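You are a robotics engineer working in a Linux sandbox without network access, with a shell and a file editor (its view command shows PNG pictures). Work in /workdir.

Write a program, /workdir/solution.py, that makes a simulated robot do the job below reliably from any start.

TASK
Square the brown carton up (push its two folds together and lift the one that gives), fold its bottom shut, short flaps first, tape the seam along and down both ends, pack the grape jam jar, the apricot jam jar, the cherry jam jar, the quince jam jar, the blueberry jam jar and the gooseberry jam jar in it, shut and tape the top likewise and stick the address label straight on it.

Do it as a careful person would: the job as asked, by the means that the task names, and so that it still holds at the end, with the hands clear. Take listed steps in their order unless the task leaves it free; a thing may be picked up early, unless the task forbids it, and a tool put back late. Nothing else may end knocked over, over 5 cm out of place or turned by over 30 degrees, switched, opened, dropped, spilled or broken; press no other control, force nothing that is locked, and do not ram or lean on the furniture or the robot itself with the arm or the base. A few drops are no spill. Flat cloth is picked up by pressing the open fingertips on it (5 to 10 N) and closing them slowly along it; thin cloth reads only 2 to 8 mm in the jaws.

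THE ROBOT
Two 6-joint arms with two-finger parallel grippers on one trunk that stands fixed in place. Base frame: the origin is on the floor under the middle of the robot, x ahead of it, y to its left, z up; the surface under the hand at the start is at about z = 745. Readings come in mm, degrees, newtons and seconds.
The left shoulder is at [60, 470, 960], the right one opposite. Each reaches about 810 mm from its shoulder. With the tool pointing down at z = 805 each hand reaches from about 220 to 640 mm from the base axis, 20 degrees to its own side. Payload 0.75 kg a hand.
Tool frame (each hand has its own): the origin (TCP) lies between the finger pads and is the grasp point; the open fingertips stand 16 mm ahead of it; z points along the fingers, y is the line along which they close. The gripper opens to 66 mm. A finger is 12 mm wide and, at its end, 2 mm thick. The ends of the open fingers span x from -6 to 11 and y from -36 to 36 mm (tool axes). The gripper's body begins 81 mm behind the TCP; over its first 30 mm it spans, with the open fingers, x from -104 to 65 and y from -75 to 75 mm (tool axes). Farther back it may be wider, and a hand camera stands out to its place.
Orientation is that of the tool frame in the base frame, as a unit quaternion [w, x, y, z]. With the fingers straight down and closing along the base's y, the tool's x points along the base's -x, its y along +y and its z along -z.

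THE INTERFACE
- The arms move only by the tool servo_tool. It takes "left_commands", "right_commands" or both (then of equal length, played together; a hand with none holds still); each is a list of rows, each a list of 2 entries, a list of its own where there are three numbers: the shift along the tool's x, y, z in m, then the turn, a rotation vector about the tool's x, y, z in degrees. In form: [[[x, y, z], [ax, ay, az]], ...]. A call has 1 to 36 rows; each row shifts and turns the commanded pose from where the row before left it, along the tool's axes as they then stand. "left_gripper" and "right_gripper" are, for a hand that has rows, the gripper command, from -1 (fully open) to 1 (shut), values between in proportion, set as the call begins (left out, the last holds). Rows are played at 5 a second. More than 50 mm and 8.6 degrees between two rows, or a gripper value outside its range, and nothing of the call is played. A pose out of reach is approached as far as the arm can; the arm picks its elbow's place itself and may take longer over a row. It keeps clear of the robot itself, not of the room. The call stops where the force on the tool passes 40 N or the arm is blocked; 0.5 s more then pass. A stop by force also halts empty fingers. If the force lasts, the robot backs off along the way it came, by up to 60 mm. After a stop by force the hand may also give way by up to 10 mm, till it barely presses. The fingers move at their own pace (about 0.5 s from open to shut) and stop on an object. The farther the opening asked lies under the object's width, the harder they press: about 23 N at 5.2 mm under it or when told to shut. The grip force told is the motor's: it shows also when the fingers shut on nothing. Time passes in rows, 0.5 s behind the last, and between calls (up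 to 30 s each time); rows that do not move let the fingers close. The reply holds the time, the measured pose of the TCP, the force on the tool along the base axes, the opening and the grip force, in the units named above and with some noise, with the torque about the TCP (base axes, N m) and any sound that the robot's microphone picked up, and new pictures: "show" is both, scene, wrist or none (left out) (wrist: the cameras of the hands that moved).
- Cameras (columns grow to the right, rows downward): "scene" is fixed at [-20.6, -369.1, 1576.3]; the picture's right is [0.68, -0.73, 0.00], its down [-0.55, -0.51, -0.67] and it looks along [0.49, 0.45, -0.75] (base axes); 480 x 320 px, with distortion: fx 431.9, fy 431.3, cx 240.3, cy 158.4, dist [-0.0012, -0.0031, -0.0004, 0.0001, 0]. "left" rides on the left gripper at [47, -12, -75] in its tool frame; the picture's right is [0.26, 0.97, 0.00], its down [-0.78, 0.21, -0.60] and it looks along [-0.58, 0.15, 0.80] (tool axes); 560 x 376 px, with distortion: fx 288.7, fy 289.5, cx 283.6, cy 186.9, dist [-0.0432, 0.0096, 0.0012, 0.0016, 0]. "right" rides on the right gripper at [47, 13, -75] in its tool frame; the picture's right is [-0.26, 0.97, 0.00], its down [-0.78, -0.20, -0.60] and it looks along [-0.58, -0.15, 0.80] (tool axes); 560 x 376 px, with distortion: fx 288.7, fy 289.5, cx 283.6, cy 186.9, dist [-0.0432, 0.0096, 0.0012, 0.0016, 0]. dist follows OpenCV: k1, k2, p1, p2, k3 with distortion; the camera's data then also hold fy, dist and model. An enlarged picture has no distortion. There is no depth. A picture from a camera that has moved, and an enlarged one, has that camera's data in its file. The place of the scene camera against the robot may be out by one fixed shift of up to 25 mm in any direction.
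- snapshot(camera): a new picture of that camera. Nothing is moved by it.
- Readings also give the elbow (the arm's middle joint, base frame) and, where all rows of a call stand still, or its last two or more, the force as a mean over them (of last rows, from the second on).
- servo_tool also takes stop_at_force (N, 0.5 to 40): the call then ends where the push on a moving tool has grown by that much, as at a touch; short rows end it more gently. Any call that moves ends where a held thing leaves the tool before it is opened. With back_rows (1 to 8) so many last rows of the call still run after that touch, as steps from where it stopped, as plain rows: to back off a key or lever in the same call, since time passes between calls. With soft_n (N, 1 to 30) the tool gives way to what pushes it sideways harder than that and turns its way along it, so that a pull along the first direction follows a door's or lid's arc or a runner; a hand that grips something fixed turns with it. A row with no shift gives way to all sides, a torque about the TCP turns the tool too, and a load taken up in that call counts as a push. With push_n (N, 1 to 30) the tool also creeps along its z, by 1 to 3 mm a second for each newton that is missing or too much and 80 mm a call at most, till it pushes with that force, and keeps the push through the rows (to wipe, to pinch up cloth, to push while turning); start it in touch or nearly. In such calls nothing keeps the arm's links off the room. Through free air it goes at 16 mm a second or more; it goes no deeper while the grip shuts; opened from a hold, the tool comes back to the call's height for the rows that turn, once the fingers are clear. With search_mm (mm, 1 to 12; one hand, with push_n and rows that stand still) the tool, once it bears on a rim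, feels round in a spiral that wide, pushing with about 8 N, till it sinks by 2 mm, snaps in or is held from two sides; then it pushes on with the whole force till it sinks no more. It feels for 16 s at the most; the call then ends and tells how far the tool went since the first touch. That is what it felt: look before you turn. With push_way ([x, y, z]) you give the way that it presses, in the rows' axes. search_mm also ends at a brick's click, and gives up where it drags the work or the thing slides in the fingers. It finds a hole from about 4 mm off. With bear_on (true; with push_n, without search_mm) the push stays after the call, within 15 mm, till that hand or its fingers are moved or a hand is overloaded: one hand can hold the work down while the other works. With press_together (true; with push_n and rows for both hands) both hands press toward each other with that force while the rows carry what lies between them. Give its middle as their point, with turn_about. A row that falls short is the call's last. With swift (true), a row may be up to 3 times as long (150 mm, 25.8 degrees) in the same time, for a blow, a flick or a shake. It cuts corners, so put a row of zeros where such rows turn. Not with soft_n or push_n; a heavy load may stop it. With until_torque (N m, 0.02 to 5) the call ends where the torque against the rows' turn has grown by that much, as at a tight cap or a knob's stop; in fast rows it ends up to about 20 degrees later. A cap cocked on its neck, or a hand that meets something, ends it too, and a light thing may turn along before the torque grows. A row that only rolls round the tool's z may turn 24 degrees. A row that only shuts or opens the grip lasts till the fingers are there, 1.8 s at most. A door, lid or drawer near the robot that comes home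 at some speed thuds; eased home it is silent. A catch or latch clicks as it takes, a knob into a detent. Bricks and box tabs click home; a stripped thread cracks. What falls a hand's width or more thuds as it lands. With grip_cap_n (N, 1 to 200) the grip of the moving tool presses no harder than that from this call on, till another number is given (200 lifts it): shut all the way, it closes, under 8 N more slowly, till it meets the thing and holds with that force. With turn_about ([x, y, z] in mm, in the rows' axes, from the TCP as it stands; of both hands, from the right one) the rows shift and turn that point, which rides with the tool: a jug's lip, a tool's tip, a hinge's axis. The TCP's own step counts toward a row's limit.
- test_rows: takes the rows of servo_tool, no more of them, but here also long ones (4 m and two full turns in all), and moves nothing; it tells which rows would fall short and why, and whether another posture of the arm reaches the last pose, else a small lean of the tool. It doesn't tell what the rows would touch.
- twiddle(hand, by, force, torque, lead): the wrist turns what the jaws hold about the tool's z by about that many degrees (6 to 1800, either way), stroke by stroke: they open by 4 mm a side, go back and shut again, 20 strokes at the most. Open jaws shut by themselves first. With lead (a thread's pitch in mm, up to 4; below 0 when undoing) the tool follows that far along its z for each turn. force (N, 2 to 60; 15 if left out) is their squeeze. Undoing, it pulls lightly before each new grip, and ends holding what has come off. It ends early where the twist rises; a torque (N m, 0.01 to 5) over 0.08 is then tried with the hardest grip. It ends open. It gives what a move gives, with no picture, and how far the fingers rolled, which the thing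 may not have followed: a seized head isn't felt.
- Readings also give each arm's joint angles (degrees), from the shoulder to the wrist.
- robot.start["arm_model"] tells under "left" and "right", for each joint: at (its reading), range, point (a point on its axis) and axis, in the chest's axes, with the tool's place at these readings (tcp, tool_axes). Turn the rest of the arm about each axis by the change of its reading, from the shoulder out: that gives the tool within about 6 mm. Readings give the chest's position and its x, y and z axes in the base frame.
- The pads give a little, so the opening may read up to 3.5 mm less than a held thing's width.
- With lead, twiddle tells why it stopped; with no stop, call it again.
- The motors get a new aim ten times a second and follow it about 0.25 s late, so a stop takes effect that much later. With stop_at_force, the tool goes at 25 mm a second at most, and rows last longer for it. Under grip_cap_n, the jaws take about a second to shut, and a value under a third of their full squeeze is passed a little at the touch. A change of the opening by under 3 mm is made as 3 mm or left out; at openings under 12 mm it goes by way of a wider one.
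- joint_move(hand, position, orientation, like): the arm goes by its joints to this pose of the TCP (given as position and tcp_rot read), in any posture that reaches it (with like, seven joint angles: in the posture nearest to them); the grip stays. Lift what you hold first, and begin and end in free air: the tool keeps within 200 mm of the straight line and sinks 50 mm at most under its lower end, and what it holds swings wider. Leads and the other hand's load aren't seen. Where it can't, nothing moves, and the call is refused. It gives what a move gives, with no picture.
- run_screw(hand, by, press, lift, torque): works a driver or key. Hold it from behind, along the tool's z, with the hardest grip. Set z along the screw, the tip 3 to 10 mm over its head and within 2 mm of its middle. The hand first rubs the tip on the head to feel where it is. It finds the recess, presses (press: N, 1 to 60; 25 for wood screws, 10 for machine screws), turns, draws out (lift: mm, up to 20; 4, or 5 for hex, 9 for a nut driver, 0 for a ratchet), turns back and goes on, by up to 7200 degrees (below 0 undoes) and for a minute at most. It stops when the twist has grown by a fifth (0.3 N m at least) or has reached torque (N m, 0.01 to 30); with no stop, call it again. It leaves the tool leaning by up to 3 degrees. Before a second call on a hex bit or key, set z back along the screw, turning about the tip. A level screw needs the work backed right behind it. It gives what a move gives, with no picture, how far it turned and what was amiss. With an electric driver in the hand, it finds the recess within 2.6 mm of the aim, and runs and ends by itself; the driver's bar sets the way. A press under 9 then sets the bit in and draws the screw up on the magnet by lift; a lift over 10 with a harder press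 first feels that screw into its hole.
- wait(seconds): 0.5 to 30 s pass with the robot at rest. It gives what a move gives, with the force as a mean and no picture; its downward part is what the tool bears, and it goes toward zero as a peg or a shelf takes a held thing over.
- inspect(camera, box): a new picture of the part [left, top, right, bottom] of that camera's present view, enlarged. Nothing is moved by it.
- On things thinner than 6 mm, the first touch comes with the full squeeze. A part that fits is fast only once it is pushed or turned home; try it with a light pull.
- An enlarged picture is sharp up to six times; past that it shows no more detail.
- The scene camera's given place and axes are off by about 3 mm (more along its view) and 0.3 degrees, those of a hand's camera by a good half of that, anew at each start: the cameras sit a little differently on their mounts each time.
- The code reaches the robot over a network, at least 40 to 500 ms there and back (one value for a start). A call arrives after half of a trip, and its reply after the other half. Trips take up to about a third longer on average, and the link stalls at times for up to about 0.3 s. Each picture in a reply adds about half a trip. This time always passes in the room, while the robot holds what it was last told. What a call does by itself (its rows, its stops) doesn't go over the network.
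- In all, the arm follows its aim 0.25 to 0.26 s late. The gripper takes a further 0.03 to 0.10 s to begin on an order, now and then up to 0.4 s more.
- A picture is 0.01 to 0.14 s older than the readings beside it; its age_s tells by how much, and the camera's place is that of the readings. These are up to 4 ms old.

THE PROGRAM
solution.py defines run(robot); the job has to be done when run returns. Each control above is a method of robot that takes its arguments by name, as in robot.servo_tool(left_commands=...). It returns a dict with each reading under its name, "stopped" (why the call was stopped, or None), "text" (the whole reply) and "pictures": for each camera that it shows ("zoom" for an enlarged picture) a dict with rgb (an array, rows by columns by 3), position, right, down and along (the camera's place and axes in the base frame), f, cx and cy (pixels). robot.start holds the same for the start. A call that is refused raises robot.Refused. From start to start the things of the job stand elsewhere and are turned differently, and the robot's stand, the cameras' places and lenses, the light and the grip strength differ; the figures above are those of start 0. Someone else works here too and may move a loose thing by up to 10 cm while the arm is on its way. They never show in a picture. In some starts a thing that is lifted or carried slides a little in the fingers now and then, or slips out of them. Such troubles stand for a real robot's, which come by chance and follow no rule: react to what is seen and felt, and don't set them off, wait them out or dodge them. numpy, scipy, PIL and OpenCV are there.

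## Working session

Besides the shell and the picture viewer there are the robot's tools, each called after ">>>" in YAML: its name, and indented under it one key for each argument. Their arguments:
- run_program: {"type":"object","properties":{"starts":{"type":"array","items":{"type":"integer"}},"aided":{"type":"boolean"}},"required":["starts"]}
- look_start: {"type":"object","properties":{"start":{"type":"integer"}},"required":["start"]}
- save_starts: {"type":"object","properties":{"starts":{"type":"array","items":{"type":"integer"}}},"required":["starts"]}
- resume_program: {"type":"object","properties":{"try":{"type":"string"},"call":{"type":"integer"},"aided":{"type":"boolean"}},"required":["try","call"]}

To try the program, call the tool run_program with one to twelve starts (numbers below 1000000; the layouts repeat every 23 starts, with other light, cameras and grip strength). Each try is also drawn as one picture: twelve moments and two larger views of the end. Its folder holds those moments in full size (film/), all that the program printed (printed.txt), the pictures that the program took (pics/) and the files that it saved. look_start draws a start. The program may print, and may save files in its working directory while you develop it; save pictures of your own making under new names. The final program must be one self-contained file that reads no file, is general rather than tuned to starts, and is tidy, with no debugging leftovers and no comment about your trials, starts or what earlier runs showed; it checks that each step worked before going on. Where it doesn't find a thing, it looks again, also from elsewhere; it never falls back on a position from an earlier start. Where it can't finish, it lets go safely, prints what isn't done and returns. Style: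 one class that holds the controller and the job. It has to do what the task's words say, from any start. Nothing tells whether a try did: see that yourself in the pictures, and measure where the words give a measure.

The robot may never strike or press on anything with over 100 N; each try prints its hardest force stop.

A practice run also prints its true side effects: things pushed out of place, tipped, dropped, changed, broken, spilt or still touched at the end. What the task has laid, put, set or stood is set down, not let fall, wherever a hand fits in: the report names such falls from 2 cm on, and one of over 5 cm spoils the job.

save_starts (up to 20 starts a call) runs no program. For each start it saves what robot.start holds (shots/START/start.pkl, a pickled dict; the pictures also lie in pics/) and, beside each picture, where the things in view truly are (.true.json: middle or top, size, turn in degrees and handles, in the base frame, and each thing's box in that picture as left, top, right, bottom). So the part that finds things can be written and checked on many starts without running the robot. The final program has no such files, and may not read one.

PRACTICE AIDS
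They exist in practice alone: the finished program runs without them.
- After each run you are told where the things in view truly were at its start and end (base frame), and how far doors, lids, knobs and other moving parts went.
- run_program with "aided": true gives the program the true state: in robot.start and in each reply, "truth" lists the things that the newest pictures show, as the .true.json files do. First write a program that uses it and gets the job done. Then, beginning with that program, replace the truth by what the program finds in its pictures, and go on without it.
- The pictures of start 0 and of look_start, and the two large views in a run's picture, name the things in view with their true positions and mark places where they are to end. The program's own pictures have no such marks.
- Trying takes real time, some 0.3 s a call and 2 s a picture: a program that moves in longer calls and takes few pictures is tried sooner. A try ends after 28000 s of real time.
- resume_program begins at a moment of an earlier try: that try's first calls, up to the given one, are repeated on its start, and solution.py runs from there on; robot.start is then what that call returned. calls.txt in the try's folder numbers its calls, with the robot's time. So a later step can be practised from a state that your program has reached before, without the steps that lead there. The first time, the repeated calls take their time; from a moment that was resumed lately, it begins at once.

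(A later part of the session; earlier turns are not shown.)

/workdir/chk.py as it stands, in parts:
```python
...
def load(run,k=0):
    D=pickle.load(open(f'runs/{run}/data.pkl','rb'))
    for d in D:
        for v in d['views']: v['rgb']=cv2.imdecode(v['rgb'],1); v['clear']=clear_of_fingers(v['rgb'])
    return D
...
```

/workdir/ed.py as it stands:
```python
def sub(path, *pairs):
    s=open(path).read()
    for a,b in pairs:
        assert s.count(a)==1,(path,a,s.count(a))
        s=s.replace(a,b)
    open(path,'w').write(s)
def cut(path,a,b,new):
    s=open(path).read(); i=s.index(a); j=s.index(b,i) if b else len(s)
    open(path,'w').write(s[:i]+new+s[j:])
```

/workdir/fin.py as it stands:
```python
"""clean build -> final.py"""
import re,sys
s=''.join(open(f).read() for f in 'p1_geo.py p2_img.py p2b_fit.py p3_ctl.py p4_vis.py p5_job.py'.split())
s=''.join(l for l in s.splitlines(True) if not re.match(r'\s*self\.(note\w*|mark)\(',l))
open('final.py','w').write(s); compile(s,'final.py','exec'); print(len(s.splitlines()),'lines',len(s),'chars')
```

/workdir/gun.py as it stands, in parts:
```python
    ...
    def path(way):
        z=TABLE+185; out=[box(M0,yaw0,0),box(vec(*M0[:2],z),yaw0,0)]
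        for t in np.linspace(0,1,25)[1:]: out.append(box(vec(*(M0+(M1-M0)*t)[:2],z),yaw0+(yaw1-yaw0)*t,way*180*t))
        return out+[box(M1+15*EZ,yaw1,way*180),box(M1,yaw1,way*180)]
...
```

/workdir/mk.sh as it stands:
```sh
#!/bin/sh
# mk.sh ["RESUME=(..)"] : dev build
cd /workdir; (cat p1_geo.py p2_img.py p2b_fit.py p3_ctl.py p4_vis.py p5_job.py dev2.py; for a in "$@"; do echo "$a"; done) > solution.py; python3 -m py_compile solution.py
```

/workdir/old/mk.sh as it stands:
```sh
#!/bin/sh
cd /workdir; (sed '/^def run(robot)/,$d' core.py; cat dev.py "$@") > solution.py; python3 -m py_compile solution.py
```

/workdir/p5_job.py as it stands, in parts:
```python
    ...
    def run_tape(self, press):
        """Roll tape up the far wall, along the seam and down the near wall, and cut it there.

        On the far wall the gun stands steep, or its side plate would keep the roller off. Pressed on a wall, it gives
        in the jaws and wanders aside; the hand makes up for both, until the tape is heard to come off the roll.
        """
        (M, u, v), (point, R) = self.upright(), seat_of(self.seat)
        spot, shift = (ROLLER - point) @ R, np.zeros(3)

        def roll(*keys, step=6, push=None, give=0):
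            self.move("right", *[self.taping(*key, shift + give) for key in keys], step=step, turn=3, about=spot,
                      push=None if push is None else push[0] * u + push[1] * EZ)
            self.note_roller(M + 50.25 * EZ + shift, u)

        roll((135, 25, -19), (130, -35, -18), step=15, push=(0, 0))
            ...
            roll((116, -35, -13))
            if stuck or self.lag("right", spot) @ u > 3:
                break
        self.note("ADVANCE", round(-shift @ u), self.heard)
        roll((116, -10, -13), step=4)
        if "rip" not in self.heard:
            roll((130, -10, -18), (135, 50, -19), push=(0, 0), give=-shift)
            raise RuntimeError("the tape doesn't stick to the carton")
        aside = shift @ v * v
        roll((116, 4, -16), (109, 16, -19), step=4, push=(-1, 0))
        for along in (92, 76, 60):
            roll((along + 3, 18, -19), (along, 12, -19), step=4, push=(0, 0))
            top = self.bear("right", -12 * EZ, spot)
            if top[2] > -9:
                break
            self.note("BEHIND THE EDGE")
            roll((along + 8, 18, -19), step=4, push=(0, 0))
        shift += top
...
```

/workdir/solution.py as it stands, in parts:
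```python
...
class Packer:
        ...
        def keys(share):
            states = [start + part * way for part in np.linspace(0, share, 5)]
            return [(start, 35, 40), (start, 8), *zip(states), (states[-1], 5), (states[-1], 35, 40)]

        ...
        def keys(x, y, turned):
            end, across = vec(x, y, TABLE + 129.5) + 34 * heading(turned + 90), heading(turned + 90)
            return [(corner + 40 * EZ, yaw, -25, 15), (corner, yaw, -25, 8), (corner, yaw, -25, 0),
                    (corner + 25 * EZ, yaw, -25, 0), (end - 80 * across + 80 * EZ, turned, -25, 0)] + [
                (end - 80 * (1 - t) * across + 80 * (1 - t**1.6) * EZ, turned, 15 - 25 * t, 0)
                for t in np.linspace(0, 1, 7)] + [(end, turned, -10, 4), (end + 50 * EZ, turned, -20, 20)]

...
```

```bash
cd /workdir; L=runs/164_start355/log.txt; n=$(grep -n "^.438 " $L | head -1 | cut -d: -f1); tail -n +$n $L | cut -c1-130 | grep -E "run_tape|roller|bear|ADVANCE|heard|then|give|SNAP|seat|SWERVE|tape|BOX|BEHIND|MARK" | grep -v "^choose\|^\.see" | head -150; grep -c "" $L; grep -n "ADVANCE" runs/1[56]*/log.txt | cut -c1-80 | tail -30
```

```text
.438 p run_tape:2111 |r [397 -30 1070] e[3.1 -0.2 1.9] F[6 -2 -6] w24 g23
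.   roller [115.  -4. -31.] vs model [20.  5.  2.] box [25. 11.  0.]
ADVANCE 30 
.440 p run_tape:2115 |r [392 -29 1092] e[-2.2 1.7 -2 ] F[6 2 -4] w24 g23 HEARD rip
.   roller [115. -10.  -9.] vs model [28.  2.  3.] box [25. 11.  0.]
.442 p run_tape:2120 |r [370 -24 1119] e[-1.7 1.9 0.8] F[1 2 -4] w22 g23 HEARD rip
.   roller [88. -7. 16.] vs model [ 7.  3. -1.] box [25. 11.  0.]
.444 p run_tape:2122 |r [359 -17 1115] e[0.5 -0.4 1 ] F[2 4 -3] w22 g22
.   roller [77. -6. 13.] vs model [9. 4. 0.] box [25. 11.  0.]
.446 p bear:1147 |r [359 -17 1115] e[0.5 -0.7 0.4] F[0 -1 0] w22 g24 HEARD rip
.447 p run_tape:2129 |r [327 5 1113] e[3.2 -2.4 -1.3] F[0 -2 3] w22 g23 HEARD rip
.   roller [ 40. -12.  12.] vs model [9. 0. 1.] box [25. 11.  0.]
.454 p run_tape:2132 |r [152 134 1077] e[-3.2 -0.3 -15 ] F[1 -10 -6] w22 g23 HEARD snap, rip, rip, rip
.   roller [-119.  -10.   -1.] vs model [7. 1. 3.] box [25.  4.  0.]
.456 p run_tape:2133 |r [124 149 1075] e[-8.9 -0.1 -7.8] F[4 -18 -8] w22 g23
.   roller [-138.  -12.    6.] vs model [ 7. -1.  4.] box [25.  4.  0.]
.458 p run_tape:2135 |r [110 174 1055] e[1.1 -0.8 1 ] F[2 -5 -5] w22 g23
.   roller [-144.    4.    3.] vs model [6. 1. 6.] box [25. -4.  0.]
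.460 p run_tape:2136 |r [107 175 1033] e[-1.6 0.3 -2.7] F[-4 19 -2] w22 g23
.   roller [-137.    2.  -11.] vs model [ 6. -1.  6.] box [25. -4.  0.]
heard ripripripripsnap, rip, rip, rip
.462 p bear:1147 |r [130 171 1034] e[21.5 -3.9 -1 ] F[2 -10 -8] w22 g23 HEARD rip
.463 p bear:1152 |r [131 168 1037] e[17 -3.1 1.4] F[-4 10 -4] w22 g23
.464 p bear:1147 |r [130 170 1029] e[16.4 -2 -6.6] F[-6 20 -4] w22 g23
.465 p bear:1152 |r [131 162 1035] e[4.5 -0.7 -0.5] F[-3 -1 -6] w22 g23
.466 p bear:1152 |r [132 161 1030] e[3.1 0 -5.5] F[-8 23 -3] w22 g23 HEARD rip
  give 18
.467 p run_tape:2144 |r [132 161 1026] e[3.4 -0.3 -1.2] F[-7 14 -4] w22 g22
.   roller [-118.  -11.  -27.] vs model [ -3. -14.  -4.] box [19. -4.  0.]
.469 p bear:1147 |r [132 161 1026] e[3.5 -0.4 -1.2] F[-7 13 -3] w22 g23
  give 18
.470 p run_tape:2144 |r [132 160 1016] e[3.6 -1 -2.3] F[-3 1 -6] w22 g23
.   roller [-118.  -10.  -38.] vs model [ -4. -13.  -4.] box [19. -4.  0.]
.472 p bear:1147 |r [133 160 1017] e[3.8 -1.1 -1.9] F[-4 1 -6] w22 g23
  give 18
.473 p run_tape:2144 |r [133 159 1012] e[4.2 -1.8 2.9] F[-2 -8 -5] w22 g24 HEARD rip
.   roller [-117.  -10.  -41.] vs model [ -2. -14.  -3.] box [19. -4.  0.]
.475 p run_tape:2146 |r [171 135 1046] e[5.7 -0.8 2.4] F[-4 6 -3] w22 g23 HEARD snap
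.   roller [-122.   -6.  -43.] vs model [ -5. -12.  -4.] box [19. -4.  0.]
.477 p run_tape:2150 |r [147 146 1048] e[-0.9 -1.4 0.5] F[1 -10 -8] w22 g23
.   roller [-151.  -10.  -41.] vs model [ -5. -12.  -3.] box [19. -4.  0.]
.479 p run_tape:2151 |r [150 144 1126] e[-1.5 -0.5 2.6] F[0 1 -5] w22 g23
.   roller [-165.   -9.   30.] vs model [ -4. -12.  -3.] box [19. -4.  0.]
then ripripripsnap
.481 p run_tape:2153 |l [356 67 989] e[-1.1 0.8 -0.6] F[-3 3 -3] w66 g0
.482 p run_tape:2154 |r [408 -33 1153] e[0.8 -1.5 0.2] F[-1 -1 -7] w22 g23
.   roller [109. -12.  47.] vs model [ -8. -13.  -3.] box [19. -2.  0.]
  seat [ 46.3 -11.7  37.1] 0.30 true [ 45.   2. -15.] 34.3
  seat [47.4 -9.9 37.8] 0.38 true [ 50.   3. -11.] 36.6
  BOX 333 9 y-34.9 r0 k92.6 [90 90 90 90|0 1 3 0] 0.78/398 err 3 0 1 -0 1 -0 0 -0 0
  BOX 333 9 y-34.9 r0 k92.5 [90 90 90 90|0 1 3 0] 0.77/397 err 3 0 1 -0 0 -0 0 -0 0
  BOX 336 8 y-34.6 r0 k92.6 [90 90 90 90|0 1 3 0] 0.77/191 err 5 -2 1 -0 1 -0 0 -0 0
MARK shut1 call 522 t862 cpu73 mb251
SWERVE (-15, 0) 2
  seat [47.  -8.  35.6] 0.38 true [54.  2. -8.] 36.2
SWERVE (-15, 0) 1
  seat [46.5 -8.4 36.4] 0.53 true [ 50.   1. -12.] 36.4
SWERVE (-15, 0) 2
.538 p tape_end:2211 |l [312 24 929] e[-0.3 0.1 -1.8] F[1 0 14] w66 g0
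.539 p run_tape:2104 |r [427 -42 1068] e[-0.7 0.7 -0.3] F[-1 1 -6] w22 g22
.   roller [130.  -2. -33.] vs model [-3. -4.  2.] box [-5. -1.  0.]
.541 p run_tape:2106 |r [427 -36 1067] e[-1.3 -1.1 -1.6] F[-4 -4 -8] w22 g23
.   roller [116.  -4. -34.] vs model [-3. -3.  2.] box [-5. -1.  0.]
.543 p run_tape:2107 |r [420 -30 1068] e[-8.2 4.8 -0.8] F[0 -6 -7] w22 g23
.   roller [115.  -4. -34.] vs model [ 4. -4.  2.] box [-5. -1.  0.]
.545 p run_tape:2111 |r [416 -27 1068] e[-6.2 7.3 -0.2] F[8 6 -1] w22 g23
.   roller [115.  -0. -33.] vs model [ 9. -2.  2.] box [0. 1. 0.]
.547 p run_tape:2111 |r [411 -28 1068] e[-5.7 5.7 -0.6] F[3 -2 -5] w22 g23
.   roller [116.   1. -33.] vs model [13.  3.  3.] box [5. 4. 0.]
.549 p run_tape:2111 |r [407 -28 1068] e[-3.9 4.7 -0.9] F[7 0 -4] w23 g23
.   roller [114.  -3. -33.] vs model [15.  1.  3.] box [10.  6.  0.]
.551 p run_tape:2111 |r [402 -29 1069] e[-3.4 3.2 0.1] F[9 4 -1] w23 g23
.   roller [115.  -1. -32.] vs model [19.  6.  3.] box [15.  9.  0.]
.553 p run_tape:2111 |r [400 -30 1069] e[-0.3 1.2 0.7] F[7 -2 -6] w24 g23 HEARD rip
.   roller [116.  -2. -31.] vs model [21.  6.  3.] box [20. 10.  0.]
.555 p run_tape:2111 |r [397 -30 1071] e[2.4 0 2.3] F[11 4 -2] w24 g23
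.   roller [116.  -1. -30.] vs model [22.  7.  3.] box [25. 11.  0.]
ADVANCE 30 rip
.557 p run_tape:2115 |r [391 -28 1092] e[-3.8 1.9 -1.8] F[5 -1 -5] w24 g23 HEARD rip
.   roller [115.  -5.  -7.] vs model [28.  7.  5.] box [25. 10.  0.]
.559 p run_tape:2120 |r [370 -23 1120] e[-3.2 3.2 1 ] F[1 1 -4] w22 g23 HEARD rip
.   roller [89. -5. 18.] vs model [12.  4.  1.] box [25. 11.  0.]
.561 p run_tape:2122 |r [359 -16 1115] e[0.2 -0.1 0 ] F[3 3 -2] w22 g23
.   roller [77. -8. 13.] vs model [10.  2.  1.] box [25. 11.  0.]
.563 p bear:1147 |r [358 -17 1114] e[-0.4 -0.5 -1.2] F[-1 -3 1] w22 g23 HEARD rip
.564 p run_tape:2129 |r [326 6 1112] e[1.9 -1.7 -2.5] F[1 0 2] w22 g24 HEARD rip
.   roller [ 39. -11.  12.] vs model [10.  3.  2.] box [25. 11.  0.]
.571 p run_tape:2132 |r [152 135 1077] e[-3.5 1.4 -15 ] F[-1 8 -1] w22 g24 HEARD snap, rip, rip, rip
.   roller [-122.  -10.   -0.] vs model [6. 0. 4.] box [25.  4.  0.]
.573 p run_tape:2133 |r [123 150 1075] e[-9.9 0.8 -8.1] F[3 -17 -8] w22 g23
.   roller [-138.  -11.    8.] vs model [ 8. -0.  7.] box [25.  4.  0.]
.575 p run_tape:2135 |r [109 175 1053] e[-0.7 0.7 -1.2] F[2 -8 -8] w22 g23
.   roller [-147.    3.    2.] vs model [ 6. -0.  7.] box [25. -3.  0.]
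.577 p run_tape:2136 |r [107 174 1039] e[-2.9 -0.1 3.3] F[4 -17 -7] w22 g23
.   roller [-138.    3.   -4.] vs model [6. 1. 8.] box [25. -3.  0.]
heard ripripripripripsnap, rip, rip, rip
.579 p bear:1147 |r [133 171 1039] e[23.4 -3.7 3.3] F[-1 4 -3] w22 g23
.580 p bear:1152 |r [132 169 1033] e[17.8 -2.5 -2.4] F[-5 19 -2] w22 g23
.581 p bear:1147 |r [132 168 1033] e[17.9 -3 -2.6] F[-2 -3 -7] w22 g23
.582 p bear:1152 |r [133 161 1035] e[5.2 -0.9 -0.6] F[-2 -9 -8] w22 g23 HEARD rip
  give 17
.583 p run_tape:2144 |r [134 161 1028] e[5.6 -0.7 0.6] F[-4 0 -6] w22 g23 HEARD rip
.   roller [-117.   -8.  -24.] vs model [ -3. -12.  -2.] box [19. -3.  0.]
.585 p bear:1147 |r [134 161 1028] e[5.9 -0.8 0.9] F[-3 -6 -6] w22 g22
  give 17
.586 p run_tape:2144 |r [134 160 1020] e[6.1 -1.1 1.1] F[-1 -10 -6] w22 g23
.   roller [-118.   -8.  -33.] vs model [ -4. -12.  -3.] box [19. -3.  0.]
.588 p bear:1147 |r [134 160 1020] e[6.2 -1.2 1.3] F[-3 -9 -6] w22 g23
  give 17
.589 p run_tape:2144 |r [134 160 1007] e[6.1 -1.3 -2.8] F[-7 11 -6] w22 g23 HEARD rip
.   roller [-117.  -10.  -46.] vs model [ -3. -13.  -3.] box [19. -3.  0.]
.591 p run_tape:2146 |r [172 134 1046] e[7 -1.5 2.2] F[-2 -7 -8] w22 g23 HEARD snap
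.   roller [-123.   -7.  -42.] vs model [ -5. -13.  -2.] box [19. -3.  0.]
.593 p run_tape:2150 |r [147 147 1048] e[-1.5 0.2 0.3] F[-1 2 -5] w22 g23
.   roller [-151.   -9.  -40.] vs model [ -4. -12.  -2.] box [19. -3.  0.]
.595 p run_tape:2151 |r [151 144 1124] e[-1.5 -0.4 0.7] F[0 1 -5] w22 g23
.   roller [-164.   -8.   29.] vs model [ -4. -11.  -2.] box [19. -3.  0.]
then ripripripsnap
.597 p run_tape:2153 |l [358 66 989] e[-0.4 -1 -0.1] F[4 -2 -1] w66 g0
.598 p run_tape:2154 |r [408 -32 1152] e[0.1 -0.3 -0.4] F[-1 -1 -7] w22 g23
.   roller [109. -11.  47.] vs model [ -6. -13.  -2.] box [19. -2.  0.]
  seat [ 46.2 -12.1  37.2] 0.28 true [ 45.   2. -16.] 34.5
  seat [47.2 -8.3 39.2] 0.36 true [ 52.   2. -10.] 37.5
  BOX 334 10 y-34.9 r0 k92.6 [90 90 90 90|0 1 3 0] 0.77/397 err 3 1 1 -0 1 -0 0 -0 0
  BOX 334 10 y-34.8 r0 k92.6 [90 90 90 90|0 1 3 0] 0.78/398 err 4 0 1 -0 1 -0 0 -0 0
  BOX 336 9 y-34.5 r0 k92.8 [90 90 90 90|0 1 3 0] 0.77/191 err 4 -1 1 -0 1 -0 0 -0 0
MARK shut1 call 637 t1045 cpu80 mb251
SWERVE (-15, 0) 1
  seat [46.9 -8.9 36.5] 0.38 true [ 53.   2. -10.] 35.3
SWERVE (-15, 0) 1
  seat [46.7 -9.5 35.7] 0.54 true [ 48.   0. -13.] 35.3
SWERVE (-15, 0) 1
.655 p tape_end:2211 |l [313 25 929] e[-0.3 0.5 -1.9] F[0 -1 15] w66 g0
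.656 p run_tape:2104 |r [428 -41 1068] e[-1.3 0.3 -0.1] F[-2 0 -6] w22 g23
.   roller [131.  -3. -35.] vs model [-2. -3.  0.] box [-5. -1.  0.]
.658 p run_tape:2106 |r [428 -34 1067] e[-1.3 -0.8 -1 ] F[-3 -2 -6] w22 g23
.   roller [116.  -4. -35.] vs model [-2. -3.  1.] box [-5. -1.  0.]
.660 p run_tape:2107 |r [422 -28 1069] e[-7.3 5.7 0.7] F[1 -4 -6] w22 g23
.   roller [116.   0. -34.] vs model [ 6. -3.  1.] box [-5. -1.  0.]
.662 p run_tape:2111 |r [416 -27 1069] e[-7.8 5.4 0.5] F[3 -3 -6] w22 g23
.   roller [115.   2. -34.] vs model [9. 2. 1.] box [0. 1. 0.]
.664 p run_tape:2111 |r [412 -27 1068] e[-6 4.6 0 ] F[3 -1 -6] w22 g23
.   roller [117.  -0. -34.] vs model [15.  2.  1.] box [5. 4. 0.]
.666 p run_tape:2111 |r [409 -28 1068] e[-3.8 2.8 -0.4] F[4 -4 -7] w23 g23
.   roller [115.   0. -34.] vs model [15.  6.  1.] box [10.  6.  0.]
.668 p run_tape:2111 |r [405 -28 1068] e[-1.7 1.7 -0.5] F[4 -1 -6] w23 g23
.   roller [116.  -2. -35.] vs model [19.  6.  0.] box [15.  9.  0.]
.670 p run_tape:2111 |r [402 -28 1068] e[0.4 0.7 -0.5] F[6 -1 -5] w23 g23
.   roller [117.  -2. -34.] vs model [21.  7.  2.] box [20. 10.  0.]
.672 p run_tape:2111 |r [399 -30 1070] e[3.3 -1.2 1.5] F[6 -1 -6] w23 g23
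715
runs/161_start269/log.txt:138:ADVANCE 5 rip
runs/164_start355/log.txt:295:ADVANCE 30 
runs/164_start355/log.txt:409:ADVANCE 30 
runs/164_start355/log.txt:527:ADVANCE 30 rip
runs/164_start355/log.txt:645:ADVANCE 30 
```

```bash
cd /workdir; cat > /tmp/e165.py <<'EOF'
import sys; sys.path.insert(0,'/workdir')
from ed import sub
sub('p5_job.py',
('''        aside = shift @ v * v
        roll((116, 4, -16)''','''        shift *= min(1, 14 / (-shift @ u))
        aside = shift @ v * v
        roll((116, 4, -16)'''),
('''the hand makes up for both, until the tape is heard to come off the roll.
''','''the hand makes up for both, until the tape is heard to come off the roll.
        Off the wall the gun springs back for the most part, so little of that is kept.
'''))
EOF
python3 /tmp/e165.py; sed -n '130,185p' dev2.py; ls runs/164_start355 | head -20; sed -n '278,284p' runs/164_start355/calls.txt; cat /tmp/test.py
```

```text
        t = true_state(s.scene(), s.box); s.note('.state' if sys._getframe(1).f_code.co_name != 'note_trouble' else '  state', 'none' if t is None else fmt(t[0]) + ' z%.0f p%.0f' % (t[1]-TABLE, t[2]))
    def survey(s):
        views = super().survey(); s.surveyed = views; return views
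    def find_things(s):
        try: super().find_things()
        finally: s.keep('survey', s.__dict__.pop('surveyed', []), errors=copy.deepcopy(s.errors), true=dict(s.T))
    def note_roller(s, top, u):
        g = s.aided() and s.scene().get('red tape gun')
        if not g: return
        grasp = seat_of(s.seat)
        H, C = vec(*g['handles'][0]), vec(*g['centre']); p, R = s.measured('right'); Z = R @ grasp[1].T @ EZ; d = unit(C-H); Z = unit(Z-d*(d@Z))
        X = rot(Z, -10.4) @ d; P = C + 141.5*X - 51*np.cross(Z, X); A = np.c_[u, np.cross(EZ, u), EZ]; P0 = p + R @ grasp[1].T @ (ROLLER - grasp[0])
        t = true_state(s.fresh, s.box); T = top if t is None else vec(*t[0][:2], t[1]+50.25)
        s.note('.   roller', ((P-T) @ A).round(), 'vs model', ((P-P0) @ A).round(), 'box', ((T-top) @ A).round())
    def note_jars(s):
        if not s.aided(): return
        s.view('left'); M, u, w = s.upright()
        s.note('.jars', *[f"{n[:3]}{((vec(*t['centre'])-vec(*M[:2], TABLE)) @ np.c_[u, w, EZ]).round().astype(int).tolist()}t{t['tilt']}" for n, t in s.fresh.items() if n in JARS and np.linalg.norm(t['centre']-M) < 110])
    def note_label(s, place, support):
        M, u, w = s.upright(); s.keep('label', [s.last_view], box=s.box, found=place)
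        o = ('  label', ((vec(*place[:2], 0)-M) @ np.c_[u, w]).round(), round(place[2]-s.box[2]), '%.2f' % borne_out(support))
        if s.aided():
            s.scene(); L = s.T['address label']
            o += ('true', ((vec(*L['centre'])-M) @ np.c_[u, w, EZ]).round(), 'yaw', round(wrap(L['yaw']+90-s.box[2])), 'tilt', L['tilt'], L['foot_top_z'])
        s.note(*o)
    def steps(s):
        steps = list(enumerate(super().steps()))
        if 'RESUME' in globals():
            first = RESUME[1]
            if isinstance(first, str): first = 2 if first == 'shut1' else 10; steps[first] = (first, ('tape', lambda e=first == 2, once=[1]: (once and once.pop() and s.tape_end(e), s.close_end(e))))
            steps = steps[first:]
        def wrapped(k, name, step):
            if s.stage != name: s.stage = name; s.note('==', k, name); s.mark(k)
            if k >= globals().get('UNTIL', 99): raise KeyError('until')
            step()
        return [(name, partial(wrapped, k, name, step)) for k, (name, step) in steps]
def run(robot):
    b = Dev(robot)
    try: globals().get('TEST', Dev.work)(b); b.note('END t%.0f calls %d real %.0f cpu %.0f' % (b.last['t'], b.n, time.time()-b.t0, time.process_time()))
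    except Exception as e: b.note('EXC', '/'.join(f'{x.name}:{x.lineno}' for x in traceback.extract_tb(e.__traceback__)[2:]), repr(e)); print('EXC', b.stage, repr(e))
    pickle.dump(b.DATA, open('data.pkl', 'wb'))
    return b
calls.txt
data.pkl
film
film.png
log.txt
pics
printed.txt
solution.py
st.pkl
278 483.4 s joint_move
279 485.8 s servo_tool
280 485.9 s snapshot
281 486.7 s snapshot
282 488.4 s joint_move
283 488.4 s snapshot
284 491.5 s joint_move
def TEST(b):
    b.shut_flaps(True)
    holding = b.aim('left'); b.plan_taping = lambda: None
    for b.steepest, b.swerve, stop in ((-13,-2,1), (-14,-1,1), (-15,-2,1), (-13,-2,0), (-13,-4,1), (-15,0,1)):
        b.seat = SETTLED
        b.note('CONFIG', b.steepest, b.swerve, stop, round(b.suits('right', [b.taping(*k) for k in TAPE_WAY], [])[0]))
        try:
            b.persist(b.take_gun, partial(b.let_go, 'right'))
            b.move('left', holding, step=4, push=-25*EZ)
            (M, u, v), (point, R) = b.upright(), seat_of(b.seat)
            spot, shift = (ROLLER - point) @ R, np.zeros(3)
            def roll(*keys, step=6, push=None, give=0, note=1):
                b.move("right", *[b.taping(*key, shift + give) for key in keys], step=step, turn=3, about=spot, push=None if push is None else push[0] * u + push[1] * EZ)
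                if note: b.note_roller(M + 50.25 * EZ + shift, u)
            b.heard = ''
            roll((135, 25, -19), (130, -35, -18), step=15, push=(0, 0), note=0)
            roll((121, -35, -14), (116, -35, -13), step=3)
            b.move('right', push=-7*u, about=spot); b.note_roller(M + 50.25 * EZ, u)
            total = 0
            for _ in range(5):
                further = min(4, -b.lag('right', spot) @ u, 12 - total)
                if further < 1.5 or stop and 'rip' in b.heard: break
                b.shift('right', -further*u, step=2); total += further
            shift += -total*u; b.note('ADV', total, b.heard)
            roll((116, -10, -13), step=4)
            roll((116, 4, -16), (109, 16, -19), step=4, push=(-1, 0))
            roll((95, 18, -19), (92, 12, -19), step=4, push=(0, 0), note=0)
            shift += b.bear("right", -12 * EZ, spot)
            roll((50, 12, -19), step=8)
            b.note('heard', b.heard)
            roll((50, 60, -19), (135, 70, -19), step=15, push=(0, 0), note=0)
            b.put_gun()
        except RuntimeError as e:
            b.note_trouble(e); b.let_go('right')
```

```bash
cd /workdir; grep -n "RESUME" -B2 -A8 dev2.py | sed -n 1,40p; ./mk.sh "MAXTROUBLE=2" "UNTIL=3" "RESUME=('164_start355','shut1')"; python3 -c "import solution"; python3 - <<'EOF'
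import pickle,sys
sys.path.insert(0,'/workdir')
import solution
d=pickle.load(open('/workdir/runs/164_start355/st.pkl','rb')); print(type(d), list(d.keys())); 
for k,v in d.items(): print(k, v.get('n') if isinstance(v,dict) else type(v))
EOF
grep MARK runs/164_start355/log.txt
```

```text
42-        s.dry = getattr(robot, 'dry', False) is True
43-        super().__init__(robot); s.absorb(robot.start)
44:        if 'RESUME' in globals() and not s.dry:
45:            s.n, S = pickle.load(open('/workdir/runs/'+RESUME[0]+'/st.pkl', 'rb'))[RESUME[1]]; s.__dict__.update(S)
46-            if 'AT' in globals():
47-                s.n = AT[0]; s.box = carton(*AT[1])
48-                for h in HANDS: s.resync(h)
49-                s.find_carton()
50-    def absorb(s, r):
51-        if r.get('truth') is not None and r.get('pictures'):
52-            s.fresh = {short(t): t for t in r['truth']}
53-            for n, t in s.fresh.items():
--
155-    def steps(s):
156-        steps = list(enumerate(super().steps()))
157:        if 'RESUME' in globals():
158:            first = RESUME[1]
159-            if isinstance(first, str): first = 2 if first == 'shut1' else 10; steps[first] = (first, ('tape', lambda e=first == 2, once=[1]: (once and once.pop() and s.tape_end(e), s.close_end(e))))
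160-            steps = steps[first:]
161-        def wrapped(k, name, step):
162-            if s.stage != name: s.stage = name; s.note('==', k, name); s.mark(k)
163-            if k >= globals().get('UNTIL', 99): raise KeyError('until')
164-            step()
165-        return [(name, partial(wrapped, k, name, step)) for k, (name, step) in steps]
166-def run(robot):
<class 'dict'> [0, 1, 2, 'shut1', 3]
0 <class 'tuple'>
1 <class 'tuple'>
2 <class 'tuple'>
shut1 <class 'tuple'>
3 <class 'tuple'>
MARK 0 call 0 t0 cpu0 mb98
MARK 1 call 49 t59 cpu26 mb247
MARK 2 call 184 t320 cpu46 mb250
MARK shut1 call 281 t486 cpu58 mb250
MARK shut1 call 405 t677 cpu67 mb250
MARK shut1 call 522 t862 cpu73 mb251
MARK shut1 call 637 t1045 cpu80 mb251
MARK 3 call 740 t1207 cpu83 mb251
```

```bash
cd /workdir; ./mk.sh "MAXTROUBLE=2" "UNTIL=3" "RESUME=('164_start355',2)"; python3 -c "import solution"
```

```text
(no output)
```

>>> resume_program:
  try: "164_start355"
  call: 184
  aided: true

```text
start 355: the program ran to its end; ended at 659 s after 210 calls; force stops 0; side effects: none; picture: runs/165_start355/film.png
truly, at the start (base frame, mm): brown carton middle [381.0, 30.0, 747.0], turned -6.0 degrees; grape jam jar middle [361.0, 350.0, 783.0], turned -87.0 degrees; brown carton inside top [377.0, -12.0, 818.0], turned -6.0 degrees; apricot jam jar middle [352.0, 260.0, 783.0], turned -109.0 degrees; cherry jam jar middle [448.0, 342.0, 783.0], turned -75.0 degrees; quince jam jar middle [440.0, 252.0, 783.0], turned -100.0 degrees; blueberry jam jar middle [536.0, 333.0, 783.0], turned -95.0 degrees; gooseberry jam jar middle [527.0, 244.0, 783.0], turned -83.0 degrees; address label middle [454.0, -177.0, 820.0], turned -103.0 degrees; brown carton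 left wall middle [351.0, 33.0, 753.0], turned to 2.0 degrees (shut 90.0, open 0.0); brown carton left bottom flap middle [343.0, -47.0, 753.0], turned to 0.0 degrees (shut 90.0, open 0.0); brown carton front bottom flap middle [373.0, -54.0, 747.0], turned to 0.0 degrees (shut 90.0, open 0.0); brown carton left top flap middle [359.0, 112.0, 753.0], turned to 0.0 degrees (shut 90.0, open 0.0); brown carton front top flap middle [390.0, 113.0, 747.0], turned to 0.0 degrees (shut 90.0, open 0.0); brown carton back wall middle [520.0, 16.0, 756.0], turned to 178.0 degrees (shut 90.0, open 0.0); brown carton back bottom flap middle [512.0, -68.0, 756.0], turned to 0.0 degrees (shut 90.0, open 0.0)
truly, at the end (base frame, mm): brown carton middle [276.0, -45.0, 864.0], turned -35.0 degrees; grape jam jar middle [361.0, 350.0, 783.0], turned -87.0 degrees; brown carton inside top [317.0, 14.0, 906.0], turned -35.0 degrees; apricot jam jar middle [352.0, 260.0, 783.0], turned -109.0 degrees; cherry jam jar middle [448.0, 342.0, 783.0], turned -75.0 degrees; quince jam jar middle [440.0, 252.0, 783.0], turned -100.0 degrees; blueberry jam jar middle [536.0, 333.0, 783.0], turned -95.0 degrees; gooseberry jam jar middle [527.0, 244.0, 783.0], turned -83.0 degrees; address label middle [454.0, -177.0, 820.0], turned -103.0 degrees; brown carton left bottom flap middle [261.0, 55.0, 908.0], turned to 89.9 degrees (shut 90.0, open 0.0); brown carton back bottom flap middle [332.0, 47.0, 912.0], turned to 90.3 degrees (shut 90.0, open 0.0); brown carton left wall middle [230.0, 74.0, 864.0], turned to 92.6 degrees (shut 90.0, open 0.0); brown carton back wall middle [352.0, 77.0, 864.0], turned to 87.4 degrees (shut 90.0, open 0.0); brown carton front bottom flap middle [296.0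, -16.0, 912.0], turned to 90.2 degrees (shut 90.0, open 0.0); brown carton right bottom flap middle [367.0, -23.0, 908.0], turned to 90.0 degrees (shut 90.0, open 0.0); red tape gun middle [353.0, -385.0, 774.0], turned -2.0 degrees
truly, parts that move: brown carton left wall turns from 90 (shut) to 0 (open) degrees: 2 at the start, 2 to 135 on the way, 92.6 at the end; brown carton left bottom flap turns from 90 (shut) to 0 (open) degrees: 0 at the start, -1.4 to 98.6 on the way, 89.9 at the end; brown carton front bottom flap turns from 90 (shut) to 0 (open) degrees: 0 at the start, -5.9 to 90.3 on the way, 90.2 at the end; brown carton left top flap turns from 90 (shut) to 0 (open) degrees: 0 at the start, -1 to 0.2 on the way, -0.9 at the end; brown carton front top flap turns from 90 (shut) to 0 (open) degrees: 0 at the start, 0 to 1.4 on the way, 0.9 at the end; brown carton back wall turns from 90 (shut) to 0 (open) degrees: 178 at the start, 45 to 178 on the way, 87.4 at the end; brown carton back bottom flap turns from 90 (shut) to 0 (open) degrees: 0 at the start, -11.2 to 90.3 on the way, 90.3 at the end; brown carton back top flap turns from 90 (shut) to 0 (open) degrees: 0 at the start, 0 to 1.6 on the way, 0.2 at the end
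EXC turning it over KeyError('until')
```

```bash
cd /workdir; L=runs/165_start355/log.txt; n=$(grep -n "MARK shut1" $L | head -1 | cut -d: -f1); tail -n +$((n-1)) $L | cut -c1-130 | grep -E "roller|HEARD|ADVANCE|heard|then|give|SNAP|seat|SWERVE|  tape|BOX|BEHIND|MARK|TROUBLE" | grep -v "^choose\|^\.see"; python3 fin.py; python3 /tmp/lint.py; cp final.py solution.py; diff bak/163/final.py final.py
```

```text
  BOX 318 14 y-33.8 r0 k93.0 [90 90 90 90|1 1 2 0] 0.79/174 err 5 -1 1 -0 0 -0 0 -0 0
MARK shut1 call 286 t494 cpu14 mb139
SWERVE (-15, 0) 6
  seat [47.5 -8.  35.8] 0.42 true [54.  2. -8.] 36.1
SWERVE (-15, 0) 6
  seat [46.7 -8.4 36.4] 0.48 true [ 50.   1. -11.] 36.6
SWERVE (-15, 0) 6
.   roller [131.  -2. -34.] vs model [-3. -4.  1.] box [-5. -2.  0.]
.   roller [117.  -2. -34.] vs model [-3. -4.  2.] box [-5. -2.  0.]
.   roller [116.  -1. -33.] vs model [ 4. -2.  2.] box [-5. -2.  0.]
.   roller [115.  -1. -32.] vs model [ 9. -2.  3.] box [0. 1. 0.]
.   roller [115.  -2. -33.] vs model [15.  2.  2.] box [5. 4. 0.]
.   roller [114.  -2. -34.] vs model [14.  5.  2.] box [10.  6.  0.]
.   roller [116.  -3. -34.] vs model [19.  5.  2.] box [15.  9.  0.]
.   roller [117.  -3. -32.] vs model [23.  6.  2.] box [20. 11.  0.]
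.   roller [115.  -4. -31.] vs model [21.  6.  2.] box [25. 12.  0.]
ADVANCE 30 
.325 p run_tape:2116 |r [375 -21 1091] e[-2.5 1.5 -2 ] F[7 2 -6] w24 g23 HEARD rip
.   roller [116.  -5.  -8.] vs model [28.  7.  4.] box [25. 12.  0.]
.   roller [107.   7.  16.] vs model [12. 10.  1.] box [9. 4. 0.]
.   roller [93.  4. 13.] vs model [10.  8.  1.] box [9. 4. 0.]
.331 p bear:1147 |r [360 -13 1114] e[0.3 -1.1 -0.4] F[0 -2 2] w22 g23 HEARD rip
.332 p run_tape:2131 |r [327 9 1112] e[2.3 -2.6 -2.6] F[0 -1 1] w22 g23 HEARD rip
.   roller [59. -2. 11.] vs model [13.  4.  1.] box [9. 4. 0.]
.339 p run_tape:2134 |r [150 131 1085] e[-1.3 -1.1 -6.2] F[0 -6 -2] w22 g23 HEARD rip, rip, rip, rip
.   roller [-96.  -1.  11.] vs model [10.  5.  5.] box [9. 1. 0.]
.   roller [-124.   -8.    5.] vs model [6. 1. 6.] box [9. 1. 0.]
.   roller [-129.    4.    3.] vs model [6. 2. 6.] box [ 9. -2.  0.]
.   roller [-122.    3.  -10.] vs model [5. 1. 6.] box [ 9. -2.  0.]
heard ripripriprip, rip, rip, rip
.348 p bear:1152 |r [111 164 1035] e[3.4 -0.9 -0.4] F[-4 -1 -6] w22 g23 HEARD rip
  give 3
.351 p run_tape:2146 |r [113 162 1027] e[2.3 -1.2 -0.8] F[-8 17 -3] w22 g23 HEARD rip
.   roller [-117.   -9.  -26.] vs model [ -2. -11.  -2.] box [ 4. -2.  0.]
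  give 3
.   roller [-118.   -8.  -37.] vs model [ -3. -10.  -4.] box [ 4. -2.  0.]
  give 3
.357 p run_tape:2146 |r [113 163 1008] e[2 -0.3 -1.8] F[-8 20 -3] w22 g24 HEARD rip
.   roller [-116.   -8.  -44.] vs model [ -1. -10.  -2.] box [ 4. -2.  0.]
.359 p run_tape:2148 |r [151 135 1045] e[-2.5 1 1.1] F[-6 15 -1] w22 g23 HEARD snap
.   roller [-121.   -7.  -44.] vs model [-3. -9. -3.] box [ 4. -2.  0.]
.   roller [-135.   -9.  -40.] vs model [ -3. -11.  -2.] box [ 4. -2.  0.]
.   roller [-149.   -8.   28.] vs model [-6. -9. -2.] box [ 4. -2.  0.]
then ripripripsnap
.   roller [127. -11.  48.] vs model [ -4. -11.  -3.] box [ 4. -1.  0.]
  seat [ 47.1 -11.7  38.2] 0.30 true [ 45.   2. -15.] 35.2
  seat [47.4 -9.7 38.4] 0.42 true [ 50.   4. -11.] 37.3
  BOX 318 16 y-34.2 r0 k93.4 [90 90 90 90|1 1 2 0] 0.78/383 err 4 -0 0 -0 1 -0 0 -0 0
  tape 1.0 [np.float64(1.0), np.float64(1.0)]
MARK 3 call 392 t658 cpu17 mb139
2532 lines 128681 chars
class Packer 996
attr never read angle
no docstring __init__ 1002
no docstring steps 2504
no docstring planned 1513
prints:
2501 print("Trouble:", trouble)
2528 print("Not done: " + "; ".join(self.undone) if self.undone else "The parcel is done.")
2059a2060
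>         Off the wall the gun springs back for the most part, so little of that is kept.
2081a2083
>         shift *= min(1, 14 / (-shift @ u))
```

```bash
cd /workdir; mkdir -p bak/166; cp p*.py final.py bak/166/; cmp final.py solution.py && python3 -c "import solution" && echo clean; awk '$1>=0 {printf "%s:%d%s ", $1,$2,substr($4,1,2)}' runs/163_start365/calls.txt | cut -c1-200; python3 - <<'EOF'
L=[l.split() for l in open('/workdir/runs/163_start365/calls.txt') if l[0].isdigit()]
k=''.join({'servo_tool':'s','snapshot':'P','joint_move':'J'}.get(l[3],'w') for l in L)
import re
print([(m.start(),L[m.start()][1]) for m in re.finditer(r'PPJ+PJ+s?J*PJ',k)])
for i in range(0,len(k),100): print(i,L[i][1],k[i:i+100])
EOF
ls runs/163_start365/film
```

```text
clean
1:1jo 2:4jo 3:6jo 4:7sn 5:9jo 6:10sn 7:12jo 8:13sn 9:15jo 10:16sn 11:18jo 12:19sn 13:22jo 14:22sn 15:25jo 16:27jo 17:27sn 18:30jo 19:33jo 20:34sn 21:36jo 22:39jo 23:39sn 24:42jo 25:44jo 26:44sn 27:47j
[(317, '789.1'), (656, '1587.9')]
0 1.9 JJJPJPJPJPJPJPJJPJJPJJPJJPJPJPJPJPJPJJPJJPJJPJPPJJPPsssssJJPPJJPPsssssssssPsssssssssJJsJPPJJPPssssss
100 247.2 sJsPPJJJPPssssswsJJJsJJsPPJJJPPssssswsJJJsJJsPPJPPsssssssJsPPJPPsssssssJsPPPPJPPssssssJsPPJPPssssssJ
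200 483.0 sPPJJJJPPssssJsJJJsPPJJJPPsssssssJJsssssJJssssssJJssssJsPJPJJsPsssssssPssPsssssssssssJJsssssssssssss
300 740.8 sssssPssPsssssJJsPPJPJJPJJJPPsssssssJJPPJJPPsssssssJsPPJJJJPPssssssJJJsJsPPJPJPsssssssPsssssssPsJsPJ
400 973.9 PsssssssssPsssssPsJsPJPssssssssPsssssssssPsJsPJPsssssssPssssssPsJsPJPssssssPsssssssssPsJsPJPsssssssP
500 1190.8 sssssPsJsPPJPPssssssJsPPJPPssssssJsPPJJPPssssJsJsPPJJJPPsssssssJJJssssJJssssssJJssssJsPJPJJJsPssssPs
600 1439.8 sPssssssssssssJJsssssssssssssssssssPssPsssssPsPsssssssJJPPJPJJPJJPJJPJPPJPJJsPsssPsJssssssssssJsJsPP
700 1687.0 PP
00_0s.png
01_39s.png
02_116s.png
03_169s.png
04_274s.png
05_384s.png
06_590s.png
07_821s.png
08_1010s.png
09_1183s.png
10_1458s.png
11_1688s.png
```

>>> run_program:
  starts: [368,369,370,371,372,373,374,375,376,377,378,379]

```text
start 368: the program ran to its end; ended at 1300 s after 657 calls; force stops 0; side effects: none; picture: runs/166_start368/film.png
truly, at the start (base frame, mm): grape jam jar middle [436.0, 412.0, 783.0], turned -159.0 degrees; brown carton inside top [342.0, -8.0, 818.0], turned 10.0 degrees; apricot jam jar middle [348.0, 392.0, 783.0], turned 179.0 degrees; cherry jam jar middle [455.0, 327.0, 783.0], turned -147.0 degrees; quince jam jar middle [368.0, 306.0, 783.0], turned -172.0 degrees; blueberry jam jar middle [475.0, 241.0, 783.0], turned -167.0 degrees; gooseberry jam jar middle [387.0, 221.0, 783.0], turned -155.0 degrees; address label middle [489.0, -284.0, 820.0], turned -91.0 degrees; brown carton left wall middle [305.0, 28.0, 753.0], turned to 2.0 degrees (shut 90.0, open 0.0); brown carton left bottom flap middle [319.0, -51.0, 753.0], turned to 0.0 degrees (shut 90.0, open 0.0); brown carton front bottom flap middle [350.0, -49.0, 747.0], turned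 to 0.0 degrees (shut 90.0, open 0.0); brown carton left top flap middle [291.0, 107.0, 753.0], turned to 0.0 degrees (shut 90.0, open 0.0); brown carton front top flap middle [320.0, 116.0, 747.0], turned to 0.0 degrees (shut 90.0, open 0.0); brown carton back wall middle [472.0, 59.0, 756.0], turned to 178.0 degrees (shut 90.0, open 0.0); jam jar board middle [412.0, 317.0, 750.0], turned -167.0 degrees; brown carton back bottom flap middle [487.0, -24.0, 756.0], turned to 0.0 degrees (shut 90.0, open 0.0)
truly, at the end (base frame, mm): brown carton middle [381.0, 69.0, 795.0], turned -35.0 degrees; address label middle [319.0, -5.0, 845.0], turned -126.0 degrees; brown carton left top flap middle [284.0, 48.0, 839.0], turned to 89.9 degrees (shut 90.0, open 0.0); brown carton front top flap middle [361.0, 40.0, 843.0], turned to 90.2 degrees (shut 90.0, open 0.0); brown carton back top flap middle [317.0, -17.0, 843.0], turned to 90.2 degrees (shut 90.0, open 0.0); jam jar board middle [412.0, 316.0, 750.0], turned -167.0 degrees; brown carton left wall middle [255.0, 70.0, 795.0], turned to 91.6 degrees (shut 90.0, open 0.0); brown carton right top flap middle [394.0, -25.0, 839.0], turned to 89.9 degrees (shut 90.0, open 0.0); red tape gun middle [384.0, -465.0, 774.0], turned -7.0 degrees; brown carton back wall middle [296.0, -46.0, 795.0], turned to 88.4 degrees (shut 90.0, open 0.0); label feeder middle [515.0, -284.0, 782.0], turned -91.0 degrees; brown carton right wall middle [422.0, -47.0, 795.0], turned to 91.6 degrees (shut 90.0, open 0.0)
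truly, parts that move: brown carton left wall turns from 90 (shut) to 0 (open) degrees: 2 at the start, 2 to 135 on the way, 91.6 at the end; brown carton left bottom flap turns from 90 (shut) to 0 (open) degrees: 0 at the start, -3.3 to 97 on the way, 89.7 at the end; brown carton front bottom flap turns from 90 (shut) to 0 (open) degrees: 0 at the start, -6 to 90.3 on the way, 90 at the end; brown carton left top flap turns from 90 (shut) to 0 (open) degrees: 0 at the start, -42.7 to 90 on the way, 89.9 at the end; brown carton front top flap turns from 90 (shut) to 0 (open) degrees: 0 at the start, -22.7 to 90.3 on the way, 90.2 at the end; brown carton back wall turns from 90 (shut) to 0 (open) degrees: 178 at the start, 45 to 178 on the way, 88.4 at the end; brown carton back bottom flap turns from 90 (shut) to 0 (open) degrees: 0 at the start, -11.3 to 90.3 on the way, 90 at the end; brown carton back top flap turns from 90 (shut) to 0 (open) degrees: 0 at the start, -0.5 to 90.3 on the way, 90.2 at the end
The parcel is done.

start 369: the program ran to its end; ended at 1873 s after 836 calls; force stops 1, the hardest at 50 N; side effects: none; picture: runs/166_start369/film.png
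truly, at the start (base frame, mm): grape jam jar middle [573.0, 440.0, 783.0], turned 136.0 degrees; brown carton inside top [314.0, -72.0, 818.0], turned 11.0 degrees; apricot jam jar middle [517.0, 510.0, 783.0], turned 114.0 degrees; cherry jam jar middle [504.0, 385.0, 783.0], turned 148.0 degrees; quince jam jar middle [448.0, 455.0, 783.0], turned 123.0 degrees; blueberry jam jar middle [435.0, 330.0, 783.0], turned 128.0 degrees; gooseberry jam jar middle [379.0, 400.0, 783.0], turned 140.0 degrees; address label middle [441.0, -212.0, 820.0], turned -96.0 degrees; brown carton left top flap middle [262.0, 43.0, 753.0], turned to 0.0 degrees (shut 90.0, open 0.0); brown carton front top flap middle [290.0, 52.0, 747.0], turned to 0.0 degrees (shut 90.0, open 0.0); brown carton left wall middle [276.0, -36.0, 753.0], turned to 2.0 degrees (shut 90.0, open 0.0); brown carton left bottom flap middle [291.0, -115.0, 753.0], turned to 0.0 degrees (shut 90.0, open 0.0); brown carton back top flap middle [428.0, 78.0, 756.0], turned to 0.0 degrees (shut 90.0, open 0.0); brown carton front bottom flap middle [321.0, -113.0, 747.0], turned to 0.0 degrees (shut 90.0, open 0.0); brown carton back wall middle [443.0, -5.0, 756.0], turned to 178.0 degrees (shut 90.0, open 0.0); brown carton back bottom flap middle [459.0, -87.0, 756.0], turned to 0.0 degrees (shut 90.0, open 0.0)
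truly, at the end (base frame, mm): brown carton middle [391.0, 67.0, 795.0], turned -34.0 degrees; address label middle [327.0, -8.0, 845.0], turned -125.0 degrees; brown carton left top flap middle [294.0, 45.0, 839.0], turned to 89.8 degrees (shut 90.0, open 0.0); brown carton front top flap middle [371.0, 38.0, 843.0], turned to 90.1 degrees (shut 90.0, open 0.0); brown carton back top flap middle [328.0, -20.0, 843.0], turned to 90.1 degrees (shut 90.0, open 0.0); label feeder middle [467.0, -215.0, 782.0], turned -96.0 degrees; red tape gun middle [409.0, -429.0, 774.0], turned 9.0 degrees; brown carton left wall middle [265.0, 65.0, 795.0], turned to 91.4 degrees (shut 90.0, open 0.0); brown carton right top flap middle [405.0, -27.0, 839.0], turned to 89.8 degrees (shut 90.0, open 0.0); brown carton back wall middle [308.0, -50.0, 795.0], turned to 88.6 degrees (shut 90.0, open 0.0); brown carton right wall middle [434.0, -48.0, 795.0], turned to 91.4 degrees (shut 90.0, open 0.0); jam jar board middle [476.0, 420.0, 750.0], turned 129.0 degrees
truly, parts that move: brown carton left top flap turns from 90 (shut) to 0 (open) degrees: 0 at the start, -46.3 to 90 on the way, 89.8 at the end; brown carton front top flap turns from 90 (shut) to 0 (open) degrees: 0 at the start, -22.7 to 90.3 on the way, 90.1 at the end; brown carton left wall turns from 90 (shut) to 0 (open) degrees: 2 at the start, 2 to 135 on the way, 91.4 at the end; brown carton left bottom flap turns from 90 (shut) to 0 (open) degrees: 0 at the start, -1.8 to 97.8 on the way, 89.7 at the end; brown carton back top flap turns from 90 (shut) to 0 (open) degrees: 0 at the start, -0.4 to 90.3 on the way, 90.1 at the end; brown carton front bottom flap turns from 90 (shut) to 0 (open) degrees: 0 at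 the start, -4.7 to 90.3 on the way, 90 at the end; brown carton back wall turns from 90 (shut) to 0 (open) degrees: 178 at the start, 45 to 178 on the way, 88.6 at the end; brown carton back bottom flap turns from 90 (shut) to 0 (open) degrees: 0 at the start, -11 to 90.3 on the way, 90 at the end
Trouble: stopped in row 4 (right hand): the force on the tool passed its limit at 50 N (the readings are from after the stop); the commanded pose is now the measured one
Trouble: stopped in row 6 (right hand): the held thing left the tool; the commanded pose is now the measured one
The parcel is done.

start 370: the program ran to its end; ended at 1440 s after 697 calls; force stops 0; side effects: none; picture: runs/166_start370/film.png
truly, at the start (base frame, mm): grape jam jar middle [389.0, 363.0, 783.0], turned -61.0 degrees; brown carton inside top [304.0, -100.0, 818.0], turned 1.0 degrees; apricot jam jar middle [422.0, 279.0, 783.0], turned -83.0 degrees; cherry jam jar middle [471.0, 395.0, 783.0], turned -49.0 degrees; quince jam jar middle [504.0, 311.0, 783.0], turned -74.0 degrees; blueberry jam jar middle [553.0, 427.0, 783.0], turned -69.0 degrees; gooseberry jam jar middle [586.0, 343.0, 783.0], turned -57.0 degrees; address label middle [406.0, -248.0, 820.0], turned -79.0 degrees; brown carton front top flap middle [301.0, 26.0, 747.0], turned to 0.0 degrees (shut 90.0, open 0.0); brown carton left top flap middle [271.0, 22.0, 753.0], turned to 0.0 degrees (shut 90.0, open 0.0); brown carton back top flap middle [441.0, 29.0, 756.0], turned to 0.0 degrees (shut 90.0, open 0.0); brown carton left wall middle [273.0, -58.0, 753.0], turned to 2.0 degrees (shut 90.0, open 0.0); brown carton back wall middle [443.0, -55.0, 756.0], turned to 178.0 degrees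 (shut 90.0, open 0.0); brown carton right top flap middle [471.0, 26.0, 749.0], turned to -0.0 degrees (shut 90.0, open 0.0); brown carton front bottom flap middle [305.0, -141.0, 747.0], turned to 0.0 degrees (shut 90.0, open 0.0); brown carton left bottom flap middle [275.0, -138.0, 753.0], turned to 0.0 degrees (shut 90.0, open 0.0)
truly, at the end (base frame, mm): brown carton middle [281.0, -36.0, 795.0], turned 143.0 degrees; address label middle [304.0, 3.0, 846.0], turned -129.0 degrees; brown carton right top flap middle [273.0, 59.0, 839.0], turned to 89.9 degrees (shut 90.0, open 0.0); label feeder middle [431.0, -243.0, 782.0], turned -79.0 degrees; brown carton back top flap middle [350.0, 48.0, 843.0], turned to 90.2 degrees (shut 90.0, open 0.0); brown carton right wall middle [245.0, 82.0, 795.0], turned to 91.5 degrees (shut 90.0, open 0.0); brown carton front top flap middle [303.0, -8.0, 843.0], turned to 90.2 degrees (shut 90.0, open 0.0); brown carton left top flap middle [380.0, -19.0, 839.0], turned to 89.9 degrees (shut 90.0, open 0.0); brown carton back wall middle [371.0, 76.0, 795.0], turned to 88.5 degrees (shut 90.0, open 0.0); red tape gun middle [401.0, -475.0, 774.0], turned -3.0 degrees; jam jar board middle [488.0, 353.0, 750.0], turned -69.0 degrees; brown carton left wall middle [407.0, -42.0, 795.0], turned to 91.5 degrees (shut 90.0, open 0.0)
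truly, parts that move: brown carton front top flap turns from 90 (shut) to 0 (open) degrees: 0 at the start, -0.2 to 90.3 on the way, 90.2 at the end; brown carton left top flap turns from 90 (shut) to 0 (open) degrees: 0 at the start, -52.7 to 93.3 on the way, 89.9 at the end; brown carton back top flap turns from 90 (shut) to 0 (open) degrees: 0 at the start, -22.9 to 90.3 on the way, 90.2 at the end; brown carton left wall turns from 90 (shut) to 0 (open) degrees: 2 at the start, 2 to 135 on the way, 91.5 at the end; brown carton back wall turns from 90 (shut) to 0 (open) degrees: 178 at the start, 45 to 178 on the way, 88.5 at the end; brown carton right top flap turns from 90 (shut) to 0 (open) degrees: -0 at the start, -43.6 to 90 on the way, 89.9 at the end; brown carton front bottom flap turns from 90 (shut) to 0 (open) degrees: 0 at the start, -2.1 to 90.3 on the way, 90 at the end; brown carton left bottom flap turns from 90 (shut) to 0 (open) degrees: 0 at the start, 0 to 93.5 on the way, 89.7 at the end
The parcel is done.

start 371: the program ran to its end; ended at 1623 s after 709 calls; force stops 0; side effects: none; picture: runs/166_start371/film.png
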